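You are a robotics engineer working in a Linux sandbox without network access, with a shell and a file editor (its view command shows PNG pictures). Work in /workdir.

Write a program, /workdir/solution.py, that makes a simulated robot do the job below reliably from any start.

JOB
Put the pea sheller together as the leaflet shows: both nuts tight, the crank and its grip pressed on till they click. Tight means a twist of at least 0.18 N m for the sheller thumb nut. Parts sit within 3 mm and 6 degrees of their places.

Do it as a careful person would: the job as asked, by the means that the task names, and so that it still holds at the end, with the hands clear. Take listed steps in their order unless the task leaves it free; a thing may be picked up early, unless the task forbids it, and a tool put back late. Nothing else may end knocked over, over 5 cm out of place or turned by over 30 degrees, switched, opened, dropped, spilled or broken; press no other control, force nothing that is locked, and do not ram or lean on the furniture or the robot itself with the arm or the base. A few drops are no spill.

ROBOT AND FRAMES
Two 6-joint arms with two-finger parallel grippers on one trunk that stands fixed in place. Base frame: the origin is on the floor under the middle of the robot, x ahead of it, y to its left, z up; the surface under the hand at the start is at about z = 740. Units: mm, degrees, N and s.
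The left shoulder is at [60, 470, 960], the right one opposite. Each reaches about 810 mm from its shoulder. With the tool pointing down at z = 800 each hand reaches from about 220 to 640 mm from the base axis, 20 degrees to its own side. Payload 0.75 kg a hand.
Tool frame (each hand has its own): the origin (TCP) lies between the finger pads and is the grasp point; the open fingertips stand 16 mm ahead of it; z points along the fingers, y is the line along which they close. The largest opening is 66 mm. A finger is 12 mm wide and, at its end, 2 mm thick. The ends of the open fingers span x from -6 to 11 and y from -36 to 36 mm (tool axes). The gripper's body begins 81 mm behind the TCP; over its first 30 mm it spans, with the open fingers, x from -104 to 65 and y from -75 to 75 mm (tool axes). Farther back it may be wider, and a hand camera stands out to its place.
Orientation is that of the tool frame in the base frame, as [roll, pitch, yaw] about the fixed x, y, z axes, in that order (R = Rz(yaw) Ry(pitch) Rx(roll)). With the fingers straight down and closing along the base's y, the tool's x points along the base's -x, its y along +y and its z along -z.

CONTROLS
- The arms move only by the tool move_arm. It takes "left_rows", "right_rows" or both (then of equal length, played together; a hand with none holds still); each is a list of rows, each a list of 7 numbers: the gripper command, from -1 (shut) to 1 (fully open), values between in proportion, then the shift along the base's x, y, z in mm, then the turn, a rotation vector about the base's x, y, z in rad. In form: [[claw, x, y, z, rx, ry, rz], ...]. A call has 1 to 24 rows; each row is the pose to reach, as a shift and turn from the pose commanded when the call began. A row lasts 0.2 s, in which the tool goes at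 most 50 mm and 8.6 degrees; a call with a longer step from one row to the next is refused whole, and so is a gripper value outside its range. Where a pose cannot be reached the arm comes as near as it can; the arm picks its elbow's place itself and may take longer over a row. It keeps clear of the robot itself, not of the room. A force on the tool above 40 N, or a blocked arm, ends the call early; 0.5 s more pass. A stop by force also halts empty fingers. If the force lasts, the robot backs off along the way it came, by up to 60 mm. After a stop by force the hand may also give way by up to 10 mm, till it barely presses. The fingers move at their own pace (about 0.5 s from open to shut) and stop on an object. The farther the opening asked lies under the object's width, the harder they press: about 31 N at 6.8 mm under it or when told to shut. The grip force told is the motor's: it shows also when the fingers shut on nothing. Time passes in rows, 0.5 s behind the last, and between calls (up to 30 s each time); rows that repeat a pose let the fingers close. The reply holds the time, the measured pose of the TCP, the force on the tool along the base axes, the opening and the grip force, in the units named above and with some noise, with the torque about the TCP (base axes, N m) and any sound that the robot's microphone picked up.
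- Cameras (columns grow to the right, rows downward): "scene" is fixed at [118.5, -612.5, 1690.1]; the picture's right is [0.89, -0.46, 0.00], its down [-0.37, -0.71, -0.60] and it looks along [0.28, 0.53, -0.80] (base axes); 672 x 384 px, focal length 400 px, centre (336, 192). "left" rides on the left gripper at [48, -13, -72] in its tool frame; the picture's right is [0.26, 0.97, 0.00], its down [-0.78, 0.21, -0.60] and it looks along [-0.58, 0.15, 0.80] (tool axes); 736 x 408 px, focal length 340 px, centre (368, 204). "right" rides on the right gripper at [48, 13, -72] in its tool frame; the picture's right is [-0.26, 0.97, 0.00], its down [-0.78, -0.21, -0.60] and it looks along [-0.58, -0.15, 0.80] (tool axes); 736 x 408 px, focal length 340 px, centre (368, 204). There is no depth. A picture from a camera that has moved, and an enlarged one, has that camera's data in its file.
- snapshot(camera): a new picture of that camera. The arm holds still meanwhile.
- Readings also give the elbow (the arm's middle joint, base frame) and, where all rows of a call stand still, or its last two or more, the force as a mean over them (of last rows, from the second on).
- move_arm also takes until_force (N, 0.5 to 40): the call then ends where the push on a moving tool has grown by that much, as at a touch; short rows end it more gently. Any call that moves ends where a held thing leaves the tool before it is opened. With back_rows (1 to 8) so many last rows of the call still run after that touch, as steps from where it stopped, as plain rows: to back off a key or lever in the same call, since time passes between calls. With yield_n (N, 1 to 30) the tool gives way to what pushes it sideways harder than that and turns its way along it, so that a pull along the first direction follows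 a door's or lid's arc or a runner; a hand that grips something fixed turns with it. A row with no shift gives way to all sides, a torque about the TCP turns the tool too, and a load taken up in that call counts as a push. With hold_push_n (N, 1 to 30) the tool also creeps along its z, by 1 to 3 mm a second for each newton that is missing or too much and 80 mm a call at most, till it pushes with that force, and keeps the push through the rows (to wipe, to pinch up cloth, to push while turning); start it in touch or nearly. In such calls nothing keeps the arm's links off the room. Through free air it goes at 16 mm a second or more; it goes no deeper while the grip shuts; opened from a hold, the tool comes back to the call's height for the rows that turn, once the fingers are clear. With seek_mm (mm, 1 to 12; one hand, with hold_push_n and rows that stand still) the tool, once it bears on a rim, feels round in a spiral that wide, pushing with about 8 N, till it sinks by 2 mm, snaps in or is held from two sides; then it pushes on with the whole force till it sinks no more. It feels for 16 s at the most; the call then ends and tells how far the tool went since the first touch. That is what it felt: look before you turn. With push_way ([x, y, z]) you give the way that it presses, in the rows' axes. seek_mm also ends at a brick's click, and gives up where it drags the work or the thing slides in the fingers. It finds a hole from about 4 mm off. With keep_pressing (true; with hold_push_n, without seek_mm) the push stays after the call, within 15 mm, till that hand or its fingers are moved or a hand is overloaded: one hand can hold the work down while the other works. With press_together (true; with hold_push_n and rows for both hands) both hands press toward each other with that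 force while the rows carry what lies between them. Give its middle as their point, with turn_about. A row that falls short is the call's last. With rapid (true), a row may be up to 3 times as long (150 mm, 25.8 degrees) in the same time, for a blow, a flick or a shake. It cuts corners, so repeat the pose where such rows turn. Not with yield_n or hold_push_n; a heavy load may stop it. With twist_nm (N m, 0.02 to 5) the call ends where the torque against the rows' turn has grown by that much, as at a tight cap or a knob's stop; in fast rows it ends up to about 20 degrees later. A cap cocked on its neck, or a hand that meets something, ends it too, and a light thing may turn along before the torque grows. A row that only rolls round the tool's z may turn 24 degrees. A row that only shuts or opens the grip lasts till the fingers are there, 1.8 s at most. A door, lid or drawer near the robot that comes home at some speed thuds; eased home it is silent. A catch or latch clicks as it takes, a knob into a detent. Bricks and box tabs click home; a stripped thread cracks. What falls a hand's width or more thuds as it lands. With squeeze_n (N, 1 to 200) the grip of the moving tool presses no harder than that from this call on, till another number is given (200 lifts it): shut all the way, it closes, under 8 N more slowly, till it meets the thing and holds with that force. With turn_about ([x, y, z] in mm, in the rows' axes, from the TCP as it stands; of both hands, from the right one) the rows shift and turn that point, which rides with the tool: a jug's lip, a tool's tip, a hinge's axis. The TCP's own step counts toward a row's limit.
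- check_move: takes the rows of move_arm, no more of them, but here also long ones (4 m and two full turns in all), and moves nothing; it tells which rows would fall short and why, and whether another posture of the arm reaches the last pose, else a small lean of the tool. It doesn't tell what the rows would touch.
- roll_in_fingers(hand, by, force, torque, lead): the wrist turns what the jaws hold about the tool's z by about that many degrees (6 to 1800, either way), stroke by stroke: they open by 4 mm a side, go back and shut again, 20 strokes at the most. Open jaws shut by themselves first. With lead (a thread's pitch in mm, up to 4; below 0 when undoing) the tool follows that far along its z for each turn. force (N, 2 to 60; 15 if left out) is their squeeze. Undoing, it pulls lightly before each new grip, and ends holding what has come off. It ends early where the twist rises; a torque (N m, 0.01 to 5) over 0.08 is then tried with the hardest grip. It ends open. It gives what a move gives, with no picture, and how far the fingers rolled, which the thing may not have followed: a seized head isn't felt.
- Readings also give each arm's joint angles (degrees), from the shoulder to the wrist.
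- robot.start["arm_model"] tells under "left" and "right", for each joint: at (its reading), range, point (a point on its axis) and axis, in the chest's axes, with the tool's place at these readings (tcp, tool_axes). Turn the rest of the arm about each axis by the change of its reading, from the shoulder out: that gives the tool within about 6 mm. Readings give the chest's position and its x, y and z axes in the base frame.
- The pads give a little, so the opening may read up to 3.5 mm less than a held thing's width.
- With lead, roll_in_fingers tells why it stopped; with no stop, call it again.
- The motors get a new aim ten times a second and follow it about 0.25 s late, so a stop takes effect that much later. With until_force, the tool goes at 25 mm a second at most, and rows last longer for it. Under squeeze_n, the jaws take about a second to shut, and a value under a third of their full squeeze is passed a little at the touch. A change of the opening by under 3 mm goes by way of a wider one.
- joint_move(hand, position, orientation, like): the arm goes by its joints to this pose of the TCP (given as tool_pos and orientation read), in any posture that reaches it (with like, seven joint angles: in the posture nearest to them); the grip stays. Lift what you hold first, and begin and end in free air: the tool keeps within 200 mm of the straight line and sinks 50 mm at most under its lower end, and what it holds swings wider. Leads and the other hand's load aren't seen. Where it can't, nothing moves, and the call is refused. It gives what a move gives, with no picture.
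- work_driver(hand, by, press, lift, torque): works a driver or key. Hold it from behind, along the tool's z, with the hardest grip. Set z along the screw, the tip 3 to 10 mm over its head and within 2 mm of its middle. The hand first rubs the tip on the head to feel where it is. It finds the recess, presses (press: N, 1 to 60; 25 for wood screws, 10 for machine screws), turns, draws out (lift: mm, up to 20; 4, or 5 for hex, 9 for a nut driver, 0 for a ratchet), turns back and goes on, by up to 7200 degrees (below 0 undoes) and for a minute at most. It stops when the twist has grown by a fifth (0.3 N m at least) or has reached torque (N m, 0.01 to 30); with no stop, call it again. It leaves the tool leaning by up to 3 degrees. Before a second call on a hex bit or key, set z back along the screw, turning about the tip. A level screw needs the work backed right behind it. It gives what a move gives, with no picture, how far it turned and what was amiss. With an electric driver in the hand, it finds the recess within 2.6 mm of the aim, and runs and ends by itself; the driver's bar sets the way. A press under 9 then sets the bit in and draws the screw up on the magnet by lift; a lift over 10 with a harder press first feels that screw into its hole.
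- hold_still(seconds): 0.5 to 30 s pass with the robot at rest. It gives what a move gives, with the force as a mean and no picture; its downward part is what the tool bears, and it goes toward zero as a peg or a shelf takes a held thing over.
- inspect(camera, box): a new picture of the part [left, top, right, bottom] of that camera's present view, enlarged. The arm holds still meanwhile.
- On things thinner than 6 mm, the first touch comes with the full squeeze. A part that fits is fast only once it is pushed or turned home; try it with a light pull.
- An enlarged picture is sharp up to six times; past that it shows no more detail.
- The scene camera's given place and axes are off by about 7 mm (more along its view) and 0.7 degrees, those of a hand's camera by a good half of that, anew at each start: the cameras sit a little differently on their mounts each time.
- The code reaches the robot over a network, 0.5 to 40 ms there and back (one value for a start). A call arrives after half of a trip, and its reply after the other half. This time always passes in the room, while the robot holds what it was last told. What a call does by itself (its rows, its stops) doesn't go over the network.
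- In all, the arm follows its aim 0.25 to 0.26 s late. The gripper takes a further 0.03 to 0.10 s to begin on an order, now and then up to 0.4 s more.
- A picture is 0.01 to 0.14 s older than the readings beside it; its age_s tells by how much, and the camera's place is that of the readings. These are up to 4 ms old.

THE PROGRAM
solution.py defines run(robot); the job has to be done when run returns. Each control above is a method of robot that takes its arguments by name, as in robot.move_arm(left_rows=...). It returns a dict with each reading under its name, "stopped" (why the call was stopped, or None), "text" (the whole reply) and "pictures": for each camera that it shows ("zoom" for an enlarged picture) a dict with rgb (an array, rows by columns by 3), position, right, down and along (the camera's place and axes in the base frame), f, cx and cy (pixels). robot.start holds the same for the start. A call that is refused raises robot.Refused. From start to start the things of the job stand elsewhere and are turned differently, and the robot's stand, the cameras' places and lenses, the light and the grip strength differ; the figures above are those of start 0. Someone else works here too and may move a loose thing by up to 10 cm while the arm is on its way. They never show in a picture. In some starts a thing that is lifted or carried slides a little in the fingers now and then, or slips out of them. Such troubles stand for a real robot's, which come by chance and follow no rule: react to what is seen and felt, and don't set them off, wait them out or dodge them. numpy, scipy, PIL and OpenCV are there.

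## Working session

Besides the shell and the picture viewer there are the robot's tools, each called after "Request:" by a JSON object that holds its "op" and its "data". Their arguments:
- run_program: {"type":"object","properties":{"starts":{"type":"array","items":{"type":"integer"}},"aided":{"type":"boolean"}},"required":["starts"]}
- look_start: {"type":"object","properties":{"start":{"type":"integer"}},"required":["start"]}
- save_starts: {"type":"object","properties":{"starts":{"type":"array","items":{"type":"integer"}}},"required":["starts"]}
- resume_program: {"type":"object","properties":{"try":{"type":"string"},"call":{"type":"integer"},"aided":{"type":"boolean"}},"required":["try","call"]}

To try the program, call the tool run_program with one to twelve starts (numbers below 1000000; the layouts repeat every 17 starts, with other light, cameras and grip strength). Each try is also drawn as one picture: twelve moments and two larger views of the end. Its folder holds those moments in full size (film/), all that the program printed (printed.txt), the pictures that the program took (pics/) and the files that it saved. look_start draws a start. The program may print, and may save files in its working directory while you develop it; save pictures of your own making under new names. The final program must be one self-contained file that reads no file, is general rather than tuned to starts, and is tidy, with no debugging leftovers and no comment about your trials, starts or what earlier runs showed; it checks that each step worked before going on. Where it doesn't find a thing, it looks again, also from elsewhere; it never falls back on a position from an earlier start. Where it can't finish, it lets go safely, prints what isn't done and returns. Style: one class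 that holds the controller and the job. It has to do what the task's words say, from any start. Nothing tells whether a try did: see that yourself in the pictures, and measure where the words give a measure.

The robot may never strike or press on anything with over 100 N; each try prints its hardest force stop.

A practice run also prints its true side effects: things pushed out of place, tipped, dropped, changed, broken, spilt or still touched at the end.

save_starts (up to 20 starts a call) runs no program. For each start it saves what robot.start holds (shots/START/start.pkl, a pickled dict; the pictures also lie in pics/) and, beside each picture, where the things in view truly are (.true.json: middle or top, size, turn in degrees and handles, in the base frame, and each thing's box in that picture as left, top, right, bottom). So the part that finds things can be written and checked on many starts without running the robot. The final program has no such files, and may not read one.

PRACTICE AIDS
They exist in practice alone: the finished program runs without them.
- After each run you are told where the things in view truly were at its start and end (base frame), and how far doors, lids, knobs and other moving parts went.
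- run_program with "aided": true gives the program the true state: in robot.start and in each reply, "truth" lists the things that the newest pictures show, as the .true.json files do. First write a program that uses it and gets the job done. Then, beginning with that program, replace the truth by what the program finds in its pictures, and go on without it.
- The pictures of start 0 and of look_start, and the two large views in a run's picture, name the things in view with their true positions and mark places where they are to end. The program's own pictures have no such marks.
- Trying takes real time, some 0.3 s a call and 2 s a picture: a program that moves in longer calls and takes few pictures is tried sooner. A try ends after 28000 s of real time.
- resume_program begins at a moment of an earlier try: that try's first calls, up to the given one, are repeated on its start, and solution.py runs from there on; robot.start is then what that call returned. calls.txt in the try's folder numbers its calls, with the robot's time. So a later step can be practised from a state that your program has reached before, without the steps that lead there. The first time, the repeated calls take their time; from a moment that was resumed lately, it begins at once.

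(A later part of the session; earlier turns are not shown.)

```bash
cd /workdir && cat src/c_view.py && cat src/b_shapes.py
```

```text
# ---------------------------------------------------------------- pictures

PAINTS = [("wood", 0.05, 0.02), ("wood", -0.05, 0.01), ("grey", -0.15, -0.22), ("gold", 0.13, 0.36), ("gold", 0.03, 0.62),
          ("red", 0.63, -0.12), ("blue", -0.46, -0.45), ("green", -0.6, 0.1), ("cloth", 0.45, 0.2), ("cloth", -0.5, -0.22)]


def chroma(rgb):
    """Log ratios of red to green and of green to blue, which shadows hardly change."""
    logs = np.log(cv2.GaussianBlur(np.asarray(rgb, np.float32), (0, 0), 0.7) + 5)
    return logs[..., :2] - logs[..., 1:]


def wood_colour(rgb):
    colours = chroma(rgb)
    return np.median(colours[(colours > (0.06, 0.15)).all(2) & (np.mean(rgb, 2) > 50)], axis=0)


class Fit:
    """A fitted pose, what the picture tells about it, and what share of how much edge agreed."""

    def __init__(self, place, information=None, score=0.0, length=0.0):
        self.pose, self.score, self.length = place, score, length
        self.information = np.zeros((6, 6)) if information is None else information


class View:
    """One picture with the pose of its camera; finds shapes in it by their edges."""

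    def __init__(self, picture, camera, wood=(0.17, 0.31)):
        self.rgb, self.wood = np.asarray(picture["rgb"]), np.float32(wood)
        self.f, self.middle = picture["f"], np.array([picture["cx"], picture["cy"]]) - 0.5
        self.camera = camera
        self.size = np.array(self.rgb.shape[1::-1])
        self.fingers = []
        self._levels = {}

    def tone(self):
        """Log brightness and two stretched colour differences, so that shadows count for little."""
        r, g, b = np.log(self.rgb.astype(np.float32) + 12).transpose(2, 0, 1)
        return cv2.GaussianBlur(np.dstack([(r + g + b) / 3, 1.5 * (r - g), 1.5 * (g - b)]), (0, 0), 0.8)

    def labels(self):
        """For each pixel, the nearest of the PAINTS; wood looks paler where it is brightly lit."""
        u, v = (chroma(self.rgb) - self.wood).transpose(2, 0, 1)
        glare = np.clip((self.rgb[..., 0] - np.float32(190)) / 40, 0, 1.2)
        return np.argmin([(u - a + (name == "wood") * 0.04 * glare) ** 2 + (v - b + (name == "wood") * 0.1 * glare) ** 2
                          for name, a, b in PAINTS], axis=0).astype(np.uint8)

    def painted(self, paints):
        return np.array([name in paints for name, _, _ in PAINTS])[self.labels]

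    @property
    def eye(self):
        return self.camera[:3, 3]

    def project(self, points):
        p = apply(inv(self.camera), points)
        return self.middle + self.f * p[..., :2] / np.maximum(p[..., 2:], 1)

    def ray(self, pixel):
        return unit(self.camera[:3, :3] @ np.r_[(np.asarray(pixel) - self.middle) / self.f, 1])

    def on_level(self, pixel, height):
        ray = self.ray(pixel)
        return self.eye + ray * (height - self.eye[2]) / min(ray[2], -0.05)

    def depth(self, points):
        return (points - self.eye) @ self.camera[:3, 2]

    def scale(self, point):
        """Pixels to the millimetre at a point."""
        return self.f / max(self.depth(point), 20)

    def unhidden(self, points, others, fingers=True):
        seen = np.ones(len(points), bool)
        for bodies, grow in ((others, -0.15), (self.fingers if fingers else (), 0.4)):
            for shape, place in bodies:
                back = inv(place)
                seen[seen] = ~shape.hides(apply(back, self.eye), apply(back, points[seen]), grow)
        return seen

    def visible(self, shape, place, others=(), most=700, fingers=True):
        """The edge samples of a shape that the picture should show, and the length they stand for."""
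        eye = apply(inv(place), self.eye)
        points, tangents, trust = shape.edges(eye)
        pixels = self.project(apply(place, points))
        keep = np.flatnonzero(((pixels > 3) & (pixels < self.size - 4)).all(1))
        stride = 1 + len(keep) // (3 * most)
        keep = keep[::stride]
        keep = keep[~shape.hides(eye, points[keep])]
        keep = keep[self.unhidden(apply(place, points[keep]), others, fingers)]
        keep = keep[np.abs((unit(points[keep] - eye) * tangents[keep]).sum(1)) < 0.98]
        length = trust[keep].sum() * stride * shape.step
        keep = keep[::1 + len(keep) // most]
        return points[keep], tangents[keep], trust[keep], length

    def normals(self, place, points, tangents):
        pixels = self.project(apply(place, points))
        along = unit(self.project(apply(place, points + 0.1 * tangents)) - pixels)
        return pixels, np.c_[-along[:, 1], along[:, 0]]

    def jacobian(self, place, points, normals):
        """How far each edge moves across itself, in pixels, for a twist of the shape."""
        local = inv(self.camera) @ place
        p = apply(local, points)
        pull = np.c_[normals, -(normals * p[:, :2]).sum(1) / p[:, 2]] * (self.f / p[:, 2:]) @ local[:3, :3]
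        return np.c_[np.cross(points, pull), pull]

    def across(self, pixels, normals, reach, expected):
        """Distance along each normal to the likeliest edge in the picture, and its strength."""
        steps = np.arange(-reach - 2, reach + 3, dtype=np.float32)
        line = pixels[:, None] + steps[None, :, None] * normals[:, None]
        along = np.c_[normals[:, 1], -normals[:, 0]][:, None]
        tones = sum(cv2.remap(self.tone, (line + k * along).astype(np.float32), None, cv2.INTER_LINEAR,
                              borderMode=cv2.BORDER_REPLICATE) for k in (-1.5, 0, 1.5)) / 3
        slope = np.linalg.norm(tones[:, 2:] - tones[:, :-2], axis=2)
        left, mid, right = slope[:, :-2], slope[:, 1:-1], slope[:, 2:]
        strength = np.where((mid >= left) & (mid > right), mid ** 2 / (mid ** 2 + 0.09 ** 2), 0)
        best = (strength * np.exp(-0.5 * (steps[2:-2] / expected) ** 2)).argmax(1)
        row = np.arange(len(best))
        a, b, c = left[row, best], mid[row, best], right[row, best]
        fine = np.clip(0.5 * (a - c) / np.minimum(a - 2 * b + c, -1e-6), -0.5, 0.5)
        return best - reach + fine, strength[row, best]

    def _oriented(self, level):
        """Edge strength in eight directions, in the picture shrunk level times."""
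        if level not in self._levels:
            tone = cv2.resize(self.tone, None, fx=1 / level, fy=1 / level, interpolation=cv2.INTER_AREA)
            gx, gy = (cv2.Sobel(tone, cv2.CV_32F, *d) / 4 for d in ((1, 0), (0, 1)))
            xx, yy, xy = (gx * gx).sum(2), (gy * gy).sum(2), (gx * gy).sum(2)
            energy = xx + yy + 0.1 ** 2
            maps = []
            for a in np.arange(8) * np.pi / 8:
                part = np.maximum((xx - yy) * np.cos(2 * a) + 2 * xy * np.sin(2 * a), 0) / energy
                maps.append(cv2.GaussianBlur(part * part, (0, 0), 0.7))
            self._levels[level] = np.array(maps)
        return self._levels[level]

    def slide(self, shape, place, reach, others=(), most=250, fingers=True):
        """Shifts a shape across the picture, by up to reach mm, to where its edges agree best."""
        centre = apply(place, shape.centre)
        scale = self.scale(centre)
        level = int(np.clip(round(min(reach * scale / 14, shape.radius * scale / 14)), 1, 6))
        points, tangents, trust, _ = self.visible(shape, place, others, most, fingers)
        if len(points) < 8:
            return place, 0.0
        pixels, normals = self.normals(place, points, tangents)
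        maps, n = self._oriented(level), int(np.ceil(reach * scale / level))
        spots = np.round((pixels + 0.5) / level - 0.5).astype(int)
        bins = np.round(np.arctan2(normals[:, 1], normals[:, 0]) * 8 / np.pi).astype(int) % 8
        span = np.arange(-n, n + 1)
        rows = np.clip(spots[:, 1, None] + span, 0, maps.shape[1] - 1)
        columns = np.clip(spots[:, 0, None] + span, 0, maps.shape[2] - 1)
        votes = np.tensordot(trust / trust.sum(), maps[bins[:, None, None], rows[:, :, None], columns[:, None]], 1)
        votes *= 1 - 0.1 * (span[:, None] ** 2 + span ** 2) / n ** 2
        row, column = np.unravel_index(votes.argmax(), votes.shape)
        return self.moved(place, centre, level * np.array([span[column], span[row]])), float(votes.max())

    def moved(self, place, centre, pixels):
        """A pose shifted across the picture by that many pixels."""
        seen = self.eye + self.ray(self.project(centre) + pixels) * np.linalg.norm(centre - self.eye)
        return shifted(place, seen - centre)

    def outline(self, bodies, corner=(0, 0), zoom=1.0, size=None, above=-np.inf):
        """The pixels that bodies cover with what they have above a height, in the picture or in a scaled part of it."""
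        mask = np.zeros(self.size[::-1] if size is None else size, np.uint8)
        for shape, place in bodies:
            points, cuts = apply(place, shape.corners), shape.cuts
            if self.depth(points).min() < 5 or points[:, 2].min() < above:
                pieces = [clipped(piece, self.depth(piece) - 5) for piece in np.split(points, cuts)]
                pieces = [clipped(piece, piece[:, 2] - max(above, 0)) for piece in pieces]
                points, cuts = np.vstack(pieces), np.cumsum([len(piece) for piece in pieces])
            pixels = np.clip((self.project(points) - corner) * zoom * 16, -1e7, 1e7).astype(np.int32)
            for piece in filter(len, np.split(pixels, cuts)):
                cv2.fillConvexPoly(mask, cv2.convexHull(piece), 1, shift=4)
        return mask

    def covered(self, bodies, margin=2, above=-np.inf):
        """The pixels taken by the fingers and by those bodies."""
        return cv2.dilate(self.outline([*self.fingers, *bodies], above=above), np.ones((2 * margin + 1,) * 2)) > 0

    def evidence(self, paints, bodies=(), level=-np.inf):
        """1 where the picture shows those paints and -1 where it doesn't.

        It is 0 where a body may hide a part that lies at that level, or may be taken for it."""
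        alike = [body for body in bodies if body[0].paint == paints[0]]
        unsure = self.covered(bodies, above=level) | self.covered(alike)
        return np.where(unsure, 0, 2 * self.painted(paints).astype(np.float32) - 1)

    def match(self, shape, places, evidence, reach=0.0, fineness=20):
        """Shifts poses that share a centre to where their outlines suit the evidence; gives them with scores."""
        centre = apply(places[0], shape.centre)
        middle = self.project(centre)
        extent = max(np.abs(self.project(apply(place, shape.corners)) - middle).max() for place in places[::1 + len(places) // 40])
        zoom = min(1.0, 1.2 * fineness / extent)
        half, slack = int(1.1 * extent * zoom) + 4, int(reach * self.scale(centre) * zoom)
        warp = np.c_[zoom * np.eye(2), half + slack - zoom * middle]
        patch = cv2.warpAffine(cv2.blur(evidence, (int(1 / zoom) | 1,) * 2), warp, (2 * (half + slack) + 1,) * 2)
        result = []
        for place in places:
            inside = self.outline([(shape, place)], middle - half / zoom, zoom, (2 * half + 1,) * 2).astype(np.float32)
            around = cv2.dilate(inside, np.ones((1 + 2 * (fineness // 10),) * 2)) - inside
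            scores = cv2.matchTemplate(patch, inside / max(inside.sum(), 1) - around / max(around.sum(), 1), cv2.TM_CCORR)
            _, best, _, spot = cv2.minMaxLoc(scores)
            result.append((best / 2, place, (np.array(spot) - slack) / zoom))
        result.sort(key=lambda entry: -entry[0])
        return [(score, self.moved(place, centre, pixels)) for score, place, pixels in result[:40]]

    def blobs(self, bodies, height, amid_wood=True):
        """Patches of paint apart from the bodies, the larger first: paint, place at that height, extent in mm."""
        hidden, wood = self.covered(bodies, 3), self.painted(["wood"])
        hidden[[0, 1, -2, -1]] = hidden[:, [0, 1, -2, -1]] = True
        result = []
        for paint in ("green", "red", "blue", "gold", "grey"):
            mask = cv2.morphologyEx((self.painted([paint]) & ~hidden).astype(np.uint8), cv2.MORPH_OPEN, np.ones((3, 3)))
            _, labels, stats, middles = cv2.connectedComponentsWithStats(mask)
            for k in sorted(np.flatnonzero(stats[1:, 4] > 30) + 1, key=lambda k: -stats[k, 4]):
                point = self.on_level(middles[k], height)
                scale = self.scale(point)
                around = (cv2.dilate((labels == k).astype(np.uint8), np.ones((9, 9))) > 0) & (labels != k)
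                if stats[k, 4] > 70 * scale ** 2 and (
                        not amid_wood or hidden[around].mean() < 0.4 and wood[around & ~hidden].mean() > 0.35):
                    result.append((paint, point, max(stats[k, 2:4]) / scale))
        return result

    def shows(self, points, others=(), margin=15):
        """Which of the points lie well inside the picture with nothing in front of them."""
        pixels = self.project(points)
        return ((pixels > margin) & (pixels < self.size - margin)).all(1) & self.unhidden(points, others)

    def fit(self, shape, place, covariance, others=(), prior=None, reach=2.5, rounds=9, fingers=True):
        """Refines a pose whose edges lie within reach mm; covariance tells how sure the prior is.

        The shape may grow a little, so that an error in its size isn't taken for depth."""
        prior = place if prior is None else prior
        stiffness = np.diag(np.r_[np.zeros(6), shape.size_doubt ** -2])
        stiffness[:6, :6] = np.linalg.inv(covariance)
        scale = self.scale(apply(place, shape.centre))
        noise, growth = np.hypot(0.5, 0.12 * scale), 0.0
        widths = np.geomspace(max(reach * scale / 2, 2 * noise), 1.5 * noise, rounds)
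        for k, width in enumerate(widths):
            if k % 3 == 0:
                nominal, tangents, trust, length = self.visible(shape, place, others, fingers=fingers)
                if len(nominal) < 10:
                    return Fit(place)
            points = nominal + growth * (nominal - shape.centre)
            pixels, normals = self.normals(place, points, tangents)
            gaps, strength = self.across(pixels, normals, int(2.5 * width) + 1, 1.3 * width)
            jacobian = self.jacobian(place, points, normals)
            jacobian = np.c_[jacobian, (jacobian[:, 3:] * (nominal - shape.centre)).sum(1)]
            pull, change = np.r_[offset(place, prior), -growth], np.zeros(7)
            share = min(1.0, 40 / len(points)) / noise ** 2
            for _ in range(3):
                weights = trust * strength / (1 + ((gaps - jacobian @ change) / width) ** 2) ** 2
                information = share * (jacobian.T * weights) @ jacobian
                change = np.linalg.solve(information + stiffness, share * jacobian.T @ (weights * gaps) + stiffness @ pull)
            place, growth = nudge(place, change[:6]), growth + change[6]
        agree = strength * np.exp(-0.5 * ((gaps - jacobian @ change) / (1.5 * noise)) ** 2)
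        information = information - np.outer(information[6], information[6]) / (information + stiffness)[6, 6]
        return Fit(place, information[:6, :6], float(trust @ agree / trust.sum()), length)

# ---------------------------------------------------------------- the things

def studs():
    return [piece for x in (-62, 62) for piece in lathe((x, 20, 0), Z, [(3, 140.2), (3, 162.5), (1.2, 165)])]


def frame_shape():
    pieces = box((-77.4, 77.4), (-101.6, 101.6), (0, 10.5), 0.3) + studs()
    for side in (-1, 1):
        x = (side * 62 - 5.8, side * 62 + 5.8)
        pieces += box(x, (-28.9, 28.9), (10.5, 59.2))
        for end in (-1, 1):
            pieces += box(x, (end * 11.15, end * 28.9), (59.2, 140.2))
            pieces += slab(x, [(end * 28.9, 39.5), (end * 52, 61.5), (end * 52, 69.4), (end * 28.9, 69.4)])
            pieces += lathe((side * 62, end * 42, 0), Z, [(2.9, 69.4), (2.9, 87.5), (1.2, 89.5)])
            pieces += box((side * 45.4, side * 48.9), (end * 36, end * 92.3), (10.5, 16.4), 0.5)
            pieces += box((-36, 36), (end * (64.1 + side * 31.7), end * (64.1 + side * 35.2)), (10.5, 16.4), 0.5)
    return Shape(pieces, 3.0)


def fork_shape():
    pieces = box((-6.7, 6.7), (-10.4, 10.4), (0, 8.7))
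    for side in (-1, 1):
        pieces += box((-6.7, 6.7), (side * 5.6, side * 10.4), (8.7, 48.8))
        pieces += box((side * 6.7, side * 10), (-15, 15), (0, 8.7))
        for end in (-1, 1):
            pieces += box((side * 6.7, side * 10), (end * 5.6, end * 15), (8.7, 48.8))
    return Shape(pieces, 1.5)


def block_shape():
    pieces = box((-6.7, 6.7), (-10.4, 10.4), (0, 13.7)) + lathe((0, 0, 0), Z, [(3.5, 13.7), (3.5, 22.6), (2.3, 24.1)])
    return Shape(pieces + box((-10, -6.7), (-15, 15), (0, 13.7)) + box((6.7, 10), (-15, 15), (0, 13.7)), 1.2)


def roller_shape(driven):
    pieces = lathe((0, 0, 0), Z, [(13.5, -36.2), (15, -34.7), (15, 34.7), (13.5, 36.2)])
    for side, end in ((-1, 76.2), (1, 82 if driven else 76.2)):
        pieces += lathe((0, 0, 0), side * Z, [(7.5, 36.2), (7.5, 51.5)])
        pieces += lathe((0, 0, 0), side * Z, [(5, 51.5), (5, end)])
    return Shape(pieces + (lathe((0, 0, 0), Z, [(3.9, 82), (3.9, 98.8), (2.5, 100.2)]) if driven else []))


def guide_shape():
    pieces = box((-25, 25), (-20, 20), (11.5, 14.5)) + box((-55, 55), (-3.9, 3.9), (0, 11.5))
    for side in (-1, 1):
        pieces += box((side * 22.2, side * 25), (-20, 20), (14.5, 28.5))
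        pieces += lathe((side * 62, 0, 0), Z, [(7.9, 0), (7.9, 11)])
        pieces += rim((side * 62, 0, 11), Z, 3.6) + rim((side * 62, 0, 0), Z, 3.6)
    return Shape(pieces)


def catcher_shape():
    pieces = box((-42.5, 42.5), (-29, 29), (0, 3.2))
    for side in (-1, 1):
        pieces += box((side * 39.7, side * 42.5), (-29, 29), (3.2, 29.3))
        pieces += box((-39.7, 39.7), (side * 26.2, side * 29), (3.2, 29.3))
    return Shape(pieces, 2.5)


def bridge_shape():
    pieces = box((-74, 74), (-26.1, 28.8), (0, 8)) + box((-29.5, 29.5), (-5.8, 5.8), (8, 23.5), 0.5)
    for x, z in itertools.product((-62, 62), (0, 8)):
        pieces += rim((x, 20, z), Z, 3.7, 1.5)
    return Shape(pieces, 2.5)


def crank_shape():
    pieces = lathe((0, 0, 0), Z, [(12, 0), (12, 21.3), (11, 22.3)]) + box((10, 44), (-6.7, 6.7), (0, 7.9))
    pieces += lathe((52, 0, 0), Z, [(10, 0), (10, 8.9)]) + lathe((52, 0, 0), Z, [(3.5, 8.9), (3.5, 27.4), (2.5, 28.4)])
    return Shape(pieces + rim((0, 0, 0), Z, 4.5), 1.5)


def grip_shape():
    pieces = lathe((0, 0, 0), Z, [(9.5, 0), (9.5, 22)]) + rim((0, 0, 0), Z, 4)
    return Shape(pieces + lathe((0, 0, 0), Z, [(9.5, 22), (11, 28.3), (10.9, 34.8), (6.9, 40)]), 1.2)


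def nut_shape():
    pieces = lathe((0, 0, 0), Z, [(7.3, 0), (7.3, 5.7)]) + lathe((0, 0, 0), Z, [(13.55, 5.7), (13.55, 16.3), (13.1, 17)])
    return Shape(pieces + rim((0, 0, 17), Z, 4.1) + rim((0, 0, 0), Z, 4.1), 1.2)


def spring_shape():
    pieces = lathe((0, 0, 0), Z, [(6.7, 0.3), (6.7, 17.5)])
    return Shape(pieces + rim((0, 0, 17.5), Z, 4) + rim((0, 0, 0.3), Z, 4), 1.0)


@functools.cache
def finger_shape(width):
    """The two fingers in the tool's axes."""
    pieces = []
    for side in (-1, 1):
        def cut(z, x0, x1):
            inner, outer = (side * (width / 2 - 0.34 + slope * (15 - z)) for slope in (0.0975, 0.408))
            return [(x0, inner, z), (x1, inner, z), (x1, outer + side * 0.05, z), (x0, outer + side * 0.05, z)]
        tip, front, rear = (loft(cut(15, -0.5, 9.8), cut(-2.4, -6.6, 13.5)),
                            loft(cut(-2.4, 3.3, 13.5), cut(-30, 8.9, 19.4)),
                            loft(cut(-2.4, -6.6, 3.3), cut(-30, -16.2, -6.3)))
        tip[0].lines, front[0].lines, rear[0].lines = tip[0].lines[:8], front[0].lines[:4], rear[0].lines[:4]
        root = loft(cut(-30, -16.2, 19.4), cut(-60, -26, 29))
        root[0].lines = []
        pieces += tip + front + rear + root
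    return Shape(pieces, 1.5)


@functools.cache
def hand_balls(width):
    """Points with radii that cover a gripper, in the tool's axes."""
    balls = []
    for back in (0, 3, 6.5, 10, 14, 18, 23, 28, 33, 39, 46, 54, 63, 74, 86):
        radius = max(0.0, (back - 25) * 0.08)
        rear, front = max(-0.5 - 0.35 * back, -26), min(9.8 + 0.27 * back, 29)
        inner, outer = (width / 2 + min(slope * back, most) for slope, most in ((0.09, 6), (0.41, 27)))
        for x in np.linspace(rear + radius, front - radius, 4 if back < 12 else 6):
            for y in np.linspace(inner + radius, outer + 0.3 - radius, 1 + (back > 1) + (back > 25)):
                balls += [(x, side * y, 15.5 - back, radius) for side in (-1, 1)]
    balls += [(x, y, -96, 15) for x in (-12, 12) for y in range(-64, 65, 16)]
    balls += [(x, y, z, 18) for x in (-45, -68, -90) for y in (-12, 12) for z in (-104, -128)]
    balls += [(x, 0, z, radius) for x, z, radius in ((56, -76, 24), (40, -100, 20), (0, -135, 42), (0, -190, 45))]
    return np.array(balls)


PAD = pose((3.5, 0, 10))
Pinch = collections.namedtuple("Pinch", "point axis width cost pads", defaults=(0.0, ((3.5, 0, 10), (3.5, 0, 12.5))))
Grasp = collections.namedtuple("Grasp", "tool width cost")


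class Kind:
    """A sort of part: its shape and paints, how it lies, and where the fingers may pinch it.

    It looks the same after a turn about its z by 360 / order degrees, and end for end if reversible.
    Ups are the directions in it that may point up when it lies; it is put down with the first one up.
    The tilt of a vague part can't be read from its edges, so that part is taken to lie flat."""

    def __init__(self, name, shape, paints, order, ups=(Z,), pinches=(), reversible=False, vague=False):
        self.name, self.shape, self.paints, self.ups = name, shape, paints.split(), ups
        self.order, self.reversible, self.vague = order, reversible, vague
        self.twins = np.array([spin(Z, a) @ pose(shape.centre) @ spin(X, flip) @ pose(-shape.centre)
                               for flip in (0, 180)[:1 + reversible] for a in np.arange(order) * 360 / order])
        self.pinches = [Pinch(*pinch) for pinch in pinches]
        shape.paint = self.paints[0]
        if pinches:
            shape.size_doubt = 0.05 if vague else 0.006

    def grasps(self):
        """The tool poses, in the part, from which nothing but the pads touches it."""
        result = []
        for pinch in self.pinches:
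            balls = hand_balls(pinch.width + 2)
            balls = np.vstack([balls - (0, 0, back, 0) for back in (0, 8, 20)])
            for degrees, side, pad in itertools.product(range(0, 360, 15), (1, -1), pinch.pads):
                way = turn(pinch.axis, degrees) @ (-Z if abs(pinch.axis[2]) < 0.5 else X)
                rotation = np.c_[np.cross(side * pinch.axis, way), side * pinch.axis, way]
                tool = pose(pinch.point - rotation @ pad, rotation)
                if (not any(np.abs(self.twins @ tool - grasp.tool).max((1, 2)).min() < 0.01 for grasp in result)
                        and (self.shape.distance(apply(tool, balls[:, :3])) - balls[:, 3]).min() > 0.3):
                    result.append(Grasp(tool, pinch.width, pinch.cost + pinch.pads.index(pad) ** 2))
        return result

    def attitudes(self, ups, step):
        """Rotations that turn those directions up, with headings about step degrees apart."""
        result = []
        for up in ups:
            span = 360 / self.order if abs(up[2]) > 0.999 else 180 if self.reversible and abs(up[2]) < 0.01 else 360
            result += [turn(Z, a) @ swing(up, Z) for a in np.linspace(0, span, max(1, int(span / step)), endpoint=False)]
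        return result

    def leanings(self, most, step):
        """Directions in the part, step degrees apart, that lie within most degrees of one of its ups."""
        directions = [turn(Z, a) @ turn(Y, polar) @ Z for polar in np.arange(0, 91 if self.reversible else 181, step)
                      for a in np.arange(0, 360 / self.order, step / max(np.sin(np.radians(polar)), 0.01))]
        ups = [twin[:3, :3] @ up for twin in self.twins for up in self.ups]
        return [d for d in directions if 1 < min(angle(d, up) for up in ups) <= most]


ROUND = 24
PINS = np.array(list(itertools.product((-62, 62), (-42, 42), (81,))), float)
FRAME = Kind("frame", frame_shape(), "blue", 2)
WHITE_CATCHER, YELLOW_CATCHER = (
    Kind(name, catcher_shape(), paint, 2, (Z, -Z, Y), [((0, 27.6, 20), Y, 2.8), ((41.1, 0, 20), X, 2.8, 0.5), ((0, 0, 12), Y, 58, 4)])
    for name, paint in (("white pea catcher", "grey"), ("yellow hull catcher", "gold")))
FORK = Kind("bearing fork", fork_shape(), "gold", 2, (Z, X, Y, -Z),
            [((0, 10.3, 40), X, 20), ((0, 10.3, 24), X, 20, 2), ((8, 0, 40), Y, 30, 2), ((8, 0, 26), Y, 30, 2.5)])
GREEN_ROLLER, CREAM_ROLLER = (
    Kind(name, roller_shape(driven), paints, ROUND, (X,), [((0, 0, z), Y, 30, abs(z) / 12) for z in (0, -11, 11, -22, 22)], not driven)
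    for name, paints, driven in (("green roller", "green grey", True), ("cream roller", "grey", False)))
ROLLERS = (GREEN_ROLLER, CREAM_ROLLER)
BLOCK = Kind("pressure block", block_shape(), "grey", 2, (Z, X, Y),
             [((0, 0, 10), X, 20), ((0, 7, 8), X, 20, 1.5), ((8, 0, 8), Y, 30, 3),
              *(((0, 0, 20.5), turn(Z, a) @ X, 7, 5, ((3.5, 0, 13.5),)) for a in (30, 60, 120, 150))])
SPRING = Kind("spring", spring_shape(), "grey", ROUND, (Z, X),
              [((0, 0, 11), Y, 13.4, 0, ((3.5, 0, 10), (3.5, 0, 12.5), (3.5, 0, 14)))], reversible=True, vague=True)
GUIDE = Kind("pod guide", guide_shape(), "grey", 2, (Z, -Z),
             [((0, 0, 21), X, 50), ((23.6, 0, 24), X, 2.8, 2), ((39, 0, 7), Y, 7.8, 3)])
BRIDGE = Kind("bridge", bridge_shape(), "blue", 1, (Z, -Z),
              [((0, 0, 16), Y, 12), ((18, 0, 16), Y, 12, 2), ((-18, 0, 16), Y, 12, 2), ((0, 1.35, 5), Y, 54.9, 5)])
NUT = Kind("thumb nut", nut_shape(), "gold", ROUND, (Z, X, -Z), [((0, 0, 11.3), Y, 26.6, 0, ((3.5, 0, 9.2), (3.5, 0, 11.5)))])
CRANK = Kind("crank", crank_shape(), "red grey", 1, (Z, Y, -Y, -Z),
             [((0, 0, 13), Y, 24), ((0, 0, 16), X, 24, 2), ((0, 0, 11.2), Z, 22.3, 3)])
GRIP = Kind("crank grip", grip_shape(), "grey", ROUND, (Z, X, -Z), [((0, 0, 16), Y, 19), ((0, 0, 31), Y, 22, 2)])
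KIT = [GREEN_ROLLER, CREAM_ROLLER, BRIDGE, WHITE_CATCHER, YELLOW_CATCHER, CRANK, GRIP, *2 * [GUIDE, FORK, BLOCK, NUT, SPRING]]

BOARD = Shape(box((-163, 163), (-138, 138), (0, 9)), 50)
BOARD_RIM = Shape(box((152.5, 160), (-135, 135), (9, 37)), 50)
CRADLES = Shape(box((-13, 13), (-68, -56), (-17, 3)) + box((-13, 13), (56, 68), (-17, 3)), 50)
LEAFLET = Shape(loft(*([(0, y, 0), (190, y, 0), (160, y, 290), (156, y, 290)] for y in (-212, 212))), 50)


class Seat:
    """A part's place on the frame.

    Coming along way, the part is lined up from lift mm off and meets the seat's mouth that far from its place.
    It stands proud by so many mm till it is screwed or pressed home."""

    def __init__(self, kind, position, mouth, lift=None, rotation=None, way=-Z, proud=0.0):
        self.kind, self.place, self.way = kind, pose(position, rotation), way
        self.mouth, self.lift, self.proud = mouth, lift or mouth + 15, proud
        self.thing, self.height, self.done = None, proud, False


def leaflet_steps():
    level = turn(Y, 90)
    return [[Seat(WHITE_CATCHER, (0, -64.1, 10.5), 6), Seat(YELLOW_CATCHER, (0, 64.1, 10.5), 6)],
            [Seat(FORK, (x, 0, 59.2), 81) for x in (-62, 62)],
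            [Seat(GREEN_ROLLER, (0, 0, 73), 40, 82, level)],
            [Seat(CREAM_ROLLER, (0, 0, 103), 10, 52, level)],
            [Seat(BLOCK, (x, 0, 108), 32.2) for x in (-62, 62)],
            [Seat(SPRING, (x, 0, 121.7), 10.4, 28) for x in (-62, 62)],
            [Seat(GUIDE, (0, y, 69.4), 20.1) for y in (-42, 42)],
            [Seat(BRIDGE, (0, 0, 140.2), 24.8)],
            [Seat(NUT, (x, 20, 148.2), 16.8, proud=6) for x in (-62, 62)],
            [Seat(CRANK, (82, 0, 73), 18.2, None, level, -X, 6)],
            [Seat(GRIP, (91, 0, 21), 19.5, None, level, -X, 6)]]


class Thing:
    """A part: where it is believed to be, how surely, and how well the last picture showed it.

    Merit tells how closely edges and outline agreed, support how much of the picture that explained."""

    def __init__(self, kind, place, covariance=None, view=None, merit=0.0, support=0.0):
        self.kind, self.shape = kind, kind.shape
        self.pose, self.covariance, self.view = place, covariance, view
        self.merit, self.support, self.sightings, self.seat = merit, support, 1, None

    @property
    def centre(self):
        return apply(self.pose, self.shape.centre)

    @property
    def corners(self):
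        return apply(self.pose, self.shape.corners)

    def square(self):
        """Turns the pose of a round part about its axis so that its y lies level."""
        if self.kind.order == ROUND and abs(self.pose[2, 2]) < 0.99:
            roll = spin(Z, heading(self.pose[2, :2]))
            self.pose, self.covariance = self.pose @ roll, adjoint(roll.T) @ self.covariance @ adjoint(roll.T).T

    def absorb(self, place, covariance):
        """Weighs in another estimate of the pose."""
        gain = self.covariance @ np.linalg.inv(self.covariance + covariance)
        self.pose = nudge(self.pose, gain @ offset(self.pose, place))
        self.covariance = self.covariance - gain @ self.covariance
```

```bash
cd /workdir && cat src/i_handle.py
```

```text
    # ------------------------------------------------------------ taking a part and putting it down

    def views_of(self, arm, thing, tool, azimuths):
        """Takes the camera to one view of a part after another; for the first it is turned as in that tool pose, if it can be."""
        rotation, distance = (tool @ arm.mount)[:3, :3], 110 + 1.8 * thing.shape.radius
        for more in (0, 40, 80):
            eye = thing.centre - rotation @ unit((0, -0.23, 1)) * (distance + more)
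            joints = arm.inverse(pose(eye, rotation) @ inv(arm.mount))
            if (arm.slack(joints) > 1 and self.clearance(arm, joints)[0] > 12
                    and (thing.seat is not None or self.obscured(thing, eye) < 0.2)):
                self.travel(arm, joints)
                yield
                break
        else:
            if self.lookout(arm, thing.centre, distance + 70, thing=thing):
                yield
        for azimuth in azimuths:
            if self.lookout(arm, thing.centre, distance + 50, 35, azimuth * arm.side, thing):
                yield

    def lose(self, thing, point):
        """Forgets where a part lies, but notes where to look for it first."""
        self.things.remove(thing)
        self.haunts.append(np.r_[point[:2], self.table])

    def prepare(self, thing, **wishes):
        """Plans a part's next move, and plans it again on a close look with the hand that is to take it."""
        plan = self.plan(thing, **wishes)
        for _ in range(3):
            arm, before = plan.arm, thing.centre
            self.park(self.other(arm))
            self.fingers(arm, OPENING)
            if not any(self.examine(thing, self.close_up(arm, thing)) for _ in self.views_of(arm, thing, plan.tool, [-60])):
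                self.lose(thing, before)
                raise Setback("the %s isn't where it was" % thing.kind.name)
            plan = self.plan(thing, **wishes)
            if plan.arm is arm and np.linalg.norm(thing.centre - before) < 15:
                return plan
        self.park(self.other(plan.arm))
        return plan

    def reach_in(self, arm, tool):
        """Takes the open fingers the last way to a tool pose; tells whether they got there."""
        self.straight(arm, tool @ pose((0, 0, -22)), 0.3)
        self.settle(arm, tool @ pose((0, 0, -22)), way=tool[:3, 2], across=1.2, along=3, degrees=2)
        self.straight(arm, tool, 0.15, free=False)
        return (np.linalg.norm((arm.tool - tool)[:3, 3]) < 7.5
                and self.settle(arm, tool, across=1.5, along=1.2, degrees=2.5, tries=5))

    def back_off(self, arm):
        """Draws the hand back along the fingers, as far as the arm allows."""
        path = arm.trace(self.between(arm.tool, arm.tool @ pose((0, 0, -STANDOFF)), 4), arm.joints)
        if len(path):
            self.follow(arm, path, 0.25, free=False)

    def pick(self, thing, plan):
        arm, tool, width = plan.arm, plan.tool, plan.grasp.width
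        joints = arm.inverse(tool)
        gap = next((gap for gap in (7, 5.5) if self.clearance(arm, joints, width + 2 * gap, [thing], True)[0] > 3), 4)
        self.fingers(arm, width + 2 * gap)
        self.travel(arm, arm.inverse(tool @ pose((0, 0, -STANDOFF))))
        hold = inv(tool) @ thing.pose
        view = self.close_up(arm, thing)
        fit = view.fit(thing.shape, thing.pose, thing.covariance + spread(0.5, 0.8), self.screens(thing))
        if fit.length > 40 and fit.score < 0.3:
            raise Setback("the %s has moved" % thing.kind.name)
        if fit.score > 0.45:
            ray = thing.centre - view.eye
            thing.pose = shifted(fit.pose, 0.5 * ray * (thing.centre - apply(fit.pose, thing.shape.centre))[2] / ray[2])
        tool = thing.pose @ inv(hold)
        if not self.reach_in(arm, tool):
            self.back_off(arm)
            raise Setback("the fingers met something on the way to the " + thing.kind.name)
        across = max((hold @ thing.kind.twins @ plan.grasp.tool)[:, :3, 1], key=lambda axis: axis[1])
        squared = PAD @ pose(rotation=swing(across, Y)) @ inv(PAD) @ hold
        arm.hold = inv(nudge(np.eye(4), offset(tool, arm.tool) * (0, 1, 0, 1, 0, 1))) @ squared
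        self.fingers(arm, 0)
        if abs(arm.width + 0.8 - width) > min(3.5, 0.6 * width):
            self.fingers(arm, width + 2 * gap)
            self.back_off(arm)
            raise Setback("the fingers didn't close on the %s as they should" % thing.kind.name)
        arm.load, arm.pinched = thing, arm.width
        self.straight(arm, shifted(tool, 30 * Z), 0.25, free=False)

    def gauge(self, arm):
        """Measures how the part sits in the fingers, in which it may have slid or turned."""
        thing = arm.load
        self.check_load(arm)
        thing.pose = arm.tool @ arm.hold
        view, others = self.close_up(arm, thing), self.bodies()
        tool = view.fingers[0][1]
        about, firm = adjoint(inv(arm.hold) @ PAD), 0.25 if thing.kind.vague else 1
        snug, slid = (about @ spread(firm * np.array(degrees), mm) @ about.T
                      for degrees, mm in (((1.2, 3, 1.5), (1.2, 0.4, 1.2)), ((1.5, 8, 2), (3, 0.4, 3))))
        best = first = view.fit(thing.shape, tool @ arm.hold, snug, others, rounds=12)
        slips = list(itertools.product((0, -4, 4), (0, -4, 4, 8)))
        for enough, shifts, turns, search in ((0.75, slips, (0, -12, 12), (2.5, 9)), (0.65, slips[:1], range(-60, 61, 5), (6, 15)),
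                                              (0.45, slips, (-25, 25, -40, 40, -55, 55), (2.5, 9))):
            for (x, z), degrees in itertools.product(shifts, turns) if best.score < (0.38 if thing.kind.vague else enough) else ():
                guess = tool @ PAD @ pose((x, 0, z), turn(Y, firm * degrees)) @ inv(PAD) @ arm.hold
                fit = view.fit(thing.shape, guess, slid, others, None, *search)
                if fit.score > max(best.score, first.score + 0.1) and fit.length > 0.5 * first.length:
                    best = fit
        if best.score < 0.3:
            raise Setback("the %s isn't seen in the fingers as it should be" % thing.kind.name)
        arm.hold = inv(tool) @ best.pose
        return best

    def check_load(self, arm):
        """Notices by the opening that the part has slipped out."""
        if arm.width < max(0.4 * arm.pinched, arm.pinched - 12):
            thing, arm.load = arm.load, None
            self.lose(thing, arm.tool[:3, 3])
            raise Setback("the %s has left the fingers" % thing.kind.name)

    def easiest(self, arm, place, twins, exit, gap):
        """Of those twins, the one in which the load is best set down at a place."""
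        costs = self.rate(arm, arm.load, place @ twins @ inv(arm.hold), arm.width, exit, gap, 1.5)
        if not np.isfinite(costs).any():
            raise Setback("as it is held, the %s can't be set down there" % arm.load.kind.name)
        return twins[costs.argmin()]

    def bring(self, arm, place, exit, gap):
        """Carries the load to where it is lined up with a place; gives the twin that it is to take there."""
        self.gauge(arm)
        twin = self.easiest(arm, place, arm.load.kind.twins, exit, gap)
        self.travel(arm, arm.inverse(shifted(place @ twin @ inv(arm.hold), exit)), 0.8)
        self.check_load(arm)
        return twin

    def push(self, arm, tool, way, most):
        """Moves to a tool pose and, where the hand falls short, aims up to most mm beyond; gives what is lacking."""
        self.straight(arm, tool, 0.12, free=False)
        beyond = 0.0
        while (short := (tool - arm.tool)[:3, 3] @ way) > 1 and beyond < most:
            beyond = min(beyond + max(short, 2), most)
            self.follow(arm, arm.inverse(shifted(tool, beyond * way)), 0.12, free=False)
        return short

    def release(self, arm, gap):
        thing = arm.load
        self.check_load(arm)
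        self.relax(arm)
        thing.pose, thing.covariance, thing.view = arm.tool @ arm.hold, spread(3, 2), None
        arm.load = None
        self.fingers(arm, arm.width + 1 + 2 * gap)
        self.back_off(arm)

    def put_down(self, arm, place):
        twin = self.bring(arm, place, 30 * Z, 4)
        self.gauge(arm)
        tool = place @ twin @ inv(arm.hold)
        self.straight(arm, shifted(tool, 8 * Z), 0.3)
        self.settle(arm, shifted(tool, 8 * Z), across=2.5, along=2, degrees=2, tries=3)
        if self.push(arm, shifted(tool, -1.0 * Z), -Z, 2) > 8.5:
            self.straight(arm, shifted(tool, 30 * Z), 0.25, free=False)
            raise Setback("something lies where the %s was to go" % arm.load.kind.name)
        self.release(arm, 4)

    def set_aside(self, arm):
        """Puts the load down wherever that is easiest; if it can't be measured in the hand, by feel."""
        thing = arm.load
        for up in thing.kind.ups:
            try:
                self.gauge(arm)
                places = self.spots(thing, up)
                costs = self.strain(arm, places[:, None] @ thing.kind.twins @ inv(arm.hold))[0].min(1)
                costs += np.linalg.norm(places[:, :3, 3] - arm.tool[:3, 3], axis=1) / 150
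                for place in places[np.argsort(costs)[:12]]:
                    if np.isfinite(self.rate(arm, thing, place @ thing.kind.twins @ inv(arm.hold), arm.width, 30 * Z, 4)).any():
                        return self.put_down(arm, place)
            except Setback:
                if arm.load is None:
                    return
        cells = self.cells()
        cells = cells[(cells[:, 0] > self.top[0, 0] + 60) & (np.abs(cells[:, 1] - self.frame[1, 3]) < 450)]
        tools = np.array([pose(cell + Z * (thing.shape.radius + 50), np.diag([-1., 1, -1])) for cell in cells])
        space = self.room(cells[:, None] + 15 * Z, np.zeros(1), self.bodies() + [self.furniture[arm.name + " rim"]], 100)
        tool = tools[np.argmin(self.strain(arm, tools)[0] - space / 5)]
        self.travel(arm, arm.inverse(tool))
        for height in np.arange(tool[2, 3], self.ground(tool[:3, 3]) + 15, -6):
            if self.push(arm, shifted(tool, (height - tool[2, 3]) * Z), -Z, 2) > 3.5:
                break
        self.release(arm, 8)
        self.lose(thing, tool[:3, 3])

    # ------------------------------------------------------------ setting a part in its seat

    def feed(self, arm, tool, way, stages):
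        """Moves the load to so many mm before a tool pose, stage by stage, circling lightly wherever it bears."""
        around = swing(Z, way)
        for left in stages:
            goal = shifted(tool, -way * left)
            short = self.push(arm, goal, way, 2)
            last = left == stages[-1] and arm.load.kind not in ROLLERS
            radii, enough = ((2,), 5.5) if last and len(stages) > 1 else ((2, 3, 4), 4.4 if last else 2.8)
            for radius in radii:
                if short > 2.8:
                    circle = [shifted(goal, way + around @ turn(Z, a) @ X * radius) for a in range(0, 361, 30)]
                    self.follow(arm, arm.inverse(np.array(circle + [goal])), 0.15, free=False)
                    short = (goal - arm.tool)[:3, 3] @ way
            self.check_load(arm)
            if short > enough:
                return False
        return True

    def line_up(self, arm, tool, spot, way):
        self.straight(arm, tool, 0.25)
        self.settle(arm, tool, spot, way, degrees=np.clip(35 / arm.load.shape.radius, 0.5, 1.2))

    def hook_in(self, arm, place):
        """Lowers a roller's collars between the forks, whose mouth it meets at that place; tells whether they are in.

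        One end goes first and presses its fork outward, which makes room for the other."""
        along, across, held = self.frame[:3, 0], self.frame[:3, 1], arm.hold
        ways = [np.array([pose(place[:3, 3] + end * shift * along + height * Z, turn(across, end * tilt) @ place[:3, :3]) @ inv(held)
                          for tilt, shift, height in ((7, -3, 12), (7, -3, 0), (7, 3.5, 0), (0, 3.5, -8))]) for end in (1, -1)]
        above, *tools = min(ways, key=lambda tools: np.minimum(self.rate(arm, arm.load, tools, arm.width, 0 * Z, 0, 4), 99).sum())
        self.line_up(arm, above, held[:3, 3], -Z)
        if not self.feed(arm, tools[0], -Z, [0]):
            return False
        path = [tool for start, end in itertools.pairwise(tools) for tool in self.between(start, end, 2)]
        self.follow(arm, arm.inverse(np.array(path)), 0.12, free=False)
        self.gauge(arm)
        return angle(held[:3, 2], arm.hold[:3, 2]) < 4.2

    def withdraw(self, arm, seat):
        """Draws the load straight back, if it is at its seat; if it sticks, it is left there."""
        thing, way = arm.load, self.frame[:3, :3] @ seat.way
        left = apply(self.frame @ seat.place, thing.shape.centre) - apply(arm.tool @ arm.hold, thing.shape.centre)
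        if np.linalg.norm(left) < seat.lift - 4:
            self.relax(arm)
            for tool in self.between(arm.tool, shifted(arm.tool, -way * (seat.lift - left @ way)), 12):
                if self.push(arm, tool, -way, 3) > 7:
                    self.release(arm, 2.5)
                    raise Setback("the %s is stuck" % thing.kind.name)

    def insert(self, arm, seat):
        """Lines the load up with its seat, as one camera sees both, and feeds it in; gives the tool pose that seats it."""
        stages = [left for left in seat.mouth - np.array([6, 13, 30, 50, 68]) if left > seat.proud + 3] + [seat.proud - 0.5]
        twin, held = self.bring(arm, self.frame @ seat.place, self.exit(seat), 2.5), arm.hold
        for _ in range(4):
            seen = self.check_frame(arm)
            if seat.kind is GRIP:
                self.sight_crank(arm, seen)
            self.gauge(arm)
            place, way = seen @ seat.place @ twin, seen[:3, :3] @ seat.way
            if np.degrees(np.linalg.norm(offset(held, arm.hold)[:3])) > 5:
                self.easiest(arm, seen @ seat.place, twin[None], self.exit(seat), 2.5)
            tool = place @ inv(arm.hold)
            if seat.kind not in ROLLERS:
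                self.line_up(arm, shifted(tool, -way * (seat.mouth + 5)), (arm.hold @ inv(twin))[:3, 3], way)
            if (seat.kind not in ROLLERS or self.hook_in(arm, shifted(place, -way * seat.mouth))) and self.feed(arm, tool, way, stages):
                return tool
            self.withdraw(arm, seat)
        self.mishaps.append((arm, tool))
        raise Setback("the %s won't go into its seat" % seat.kind.name)

    def misfit(self, arm, seat):
        """Fits a part at its seat in a new picture; gives the fit and how far off it is, as a twist in the seat's axes."""
        thing = seat.thing
        seen = self.check_frame(arm)
        if seat.kind in (CRANK, GRIP):
            self.sight_crank(arm, seen)
        way = np.r_[0, 0, 0, seat.way @ seat.place[:3, :3]]
        place = nudge(seen @ seat.place, -seat.height * way)
        view, others = self.close_up(arm, thing), self.bodies([thing])
        best = first = view.fit(thing.shape, place, spread(2, 1) + 9 * np.outer(way, way), others, reach=3, rounds=12)
        for high in np.arange(4, seat.mouth + 5, 4) if first.score < 0.6 else ():
            fit = view.fit(thing.shape, nudge(place, -high * way), spread(5, 2), others, reach=3, rounds=12)
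            if fit.score > max(best.score, first.score + 0.15) and fit.length > 0.5 * first.length:
                best = fit
        return best, offset(place, best.pose)

    def verify(self, seat):
        """Looks, if need be from several sides, whether a part sits in its seat; if not, it counts as loose again."""
        thing = seat.thing
        thing.pose = self.frame @ seat.place
        arm, fits = self.nearest(thing.pose), [Fit(thing.pose)]
        for _ in self.views_of(arm, thing, arm.tool, (-100, 20, 170)):
            fit, error = self.misfit(arm, seat)
            turned, moved = np.linalg.norm(error[:3]), np.linalg.norm(error[3:])
            if fit.score > 0.42 and moved < 4.5 and np.degrees(turned) < 6 and moved + turned * thing.shape.radius < 6.5:
                return
            fits.append(fit)
        best = max(fits, key=lambda fit: fit.score)
        thing.seat, seat.thing = None, None
        thing.pose, thing.covariance, thing.view = best.pose, spread(3, 2), None
        if best.score < 0.42:
            self.lose(thing, thing.centre)
        raise Setback("the %s doesn't sit in its seat" % seat.kind.name)
```

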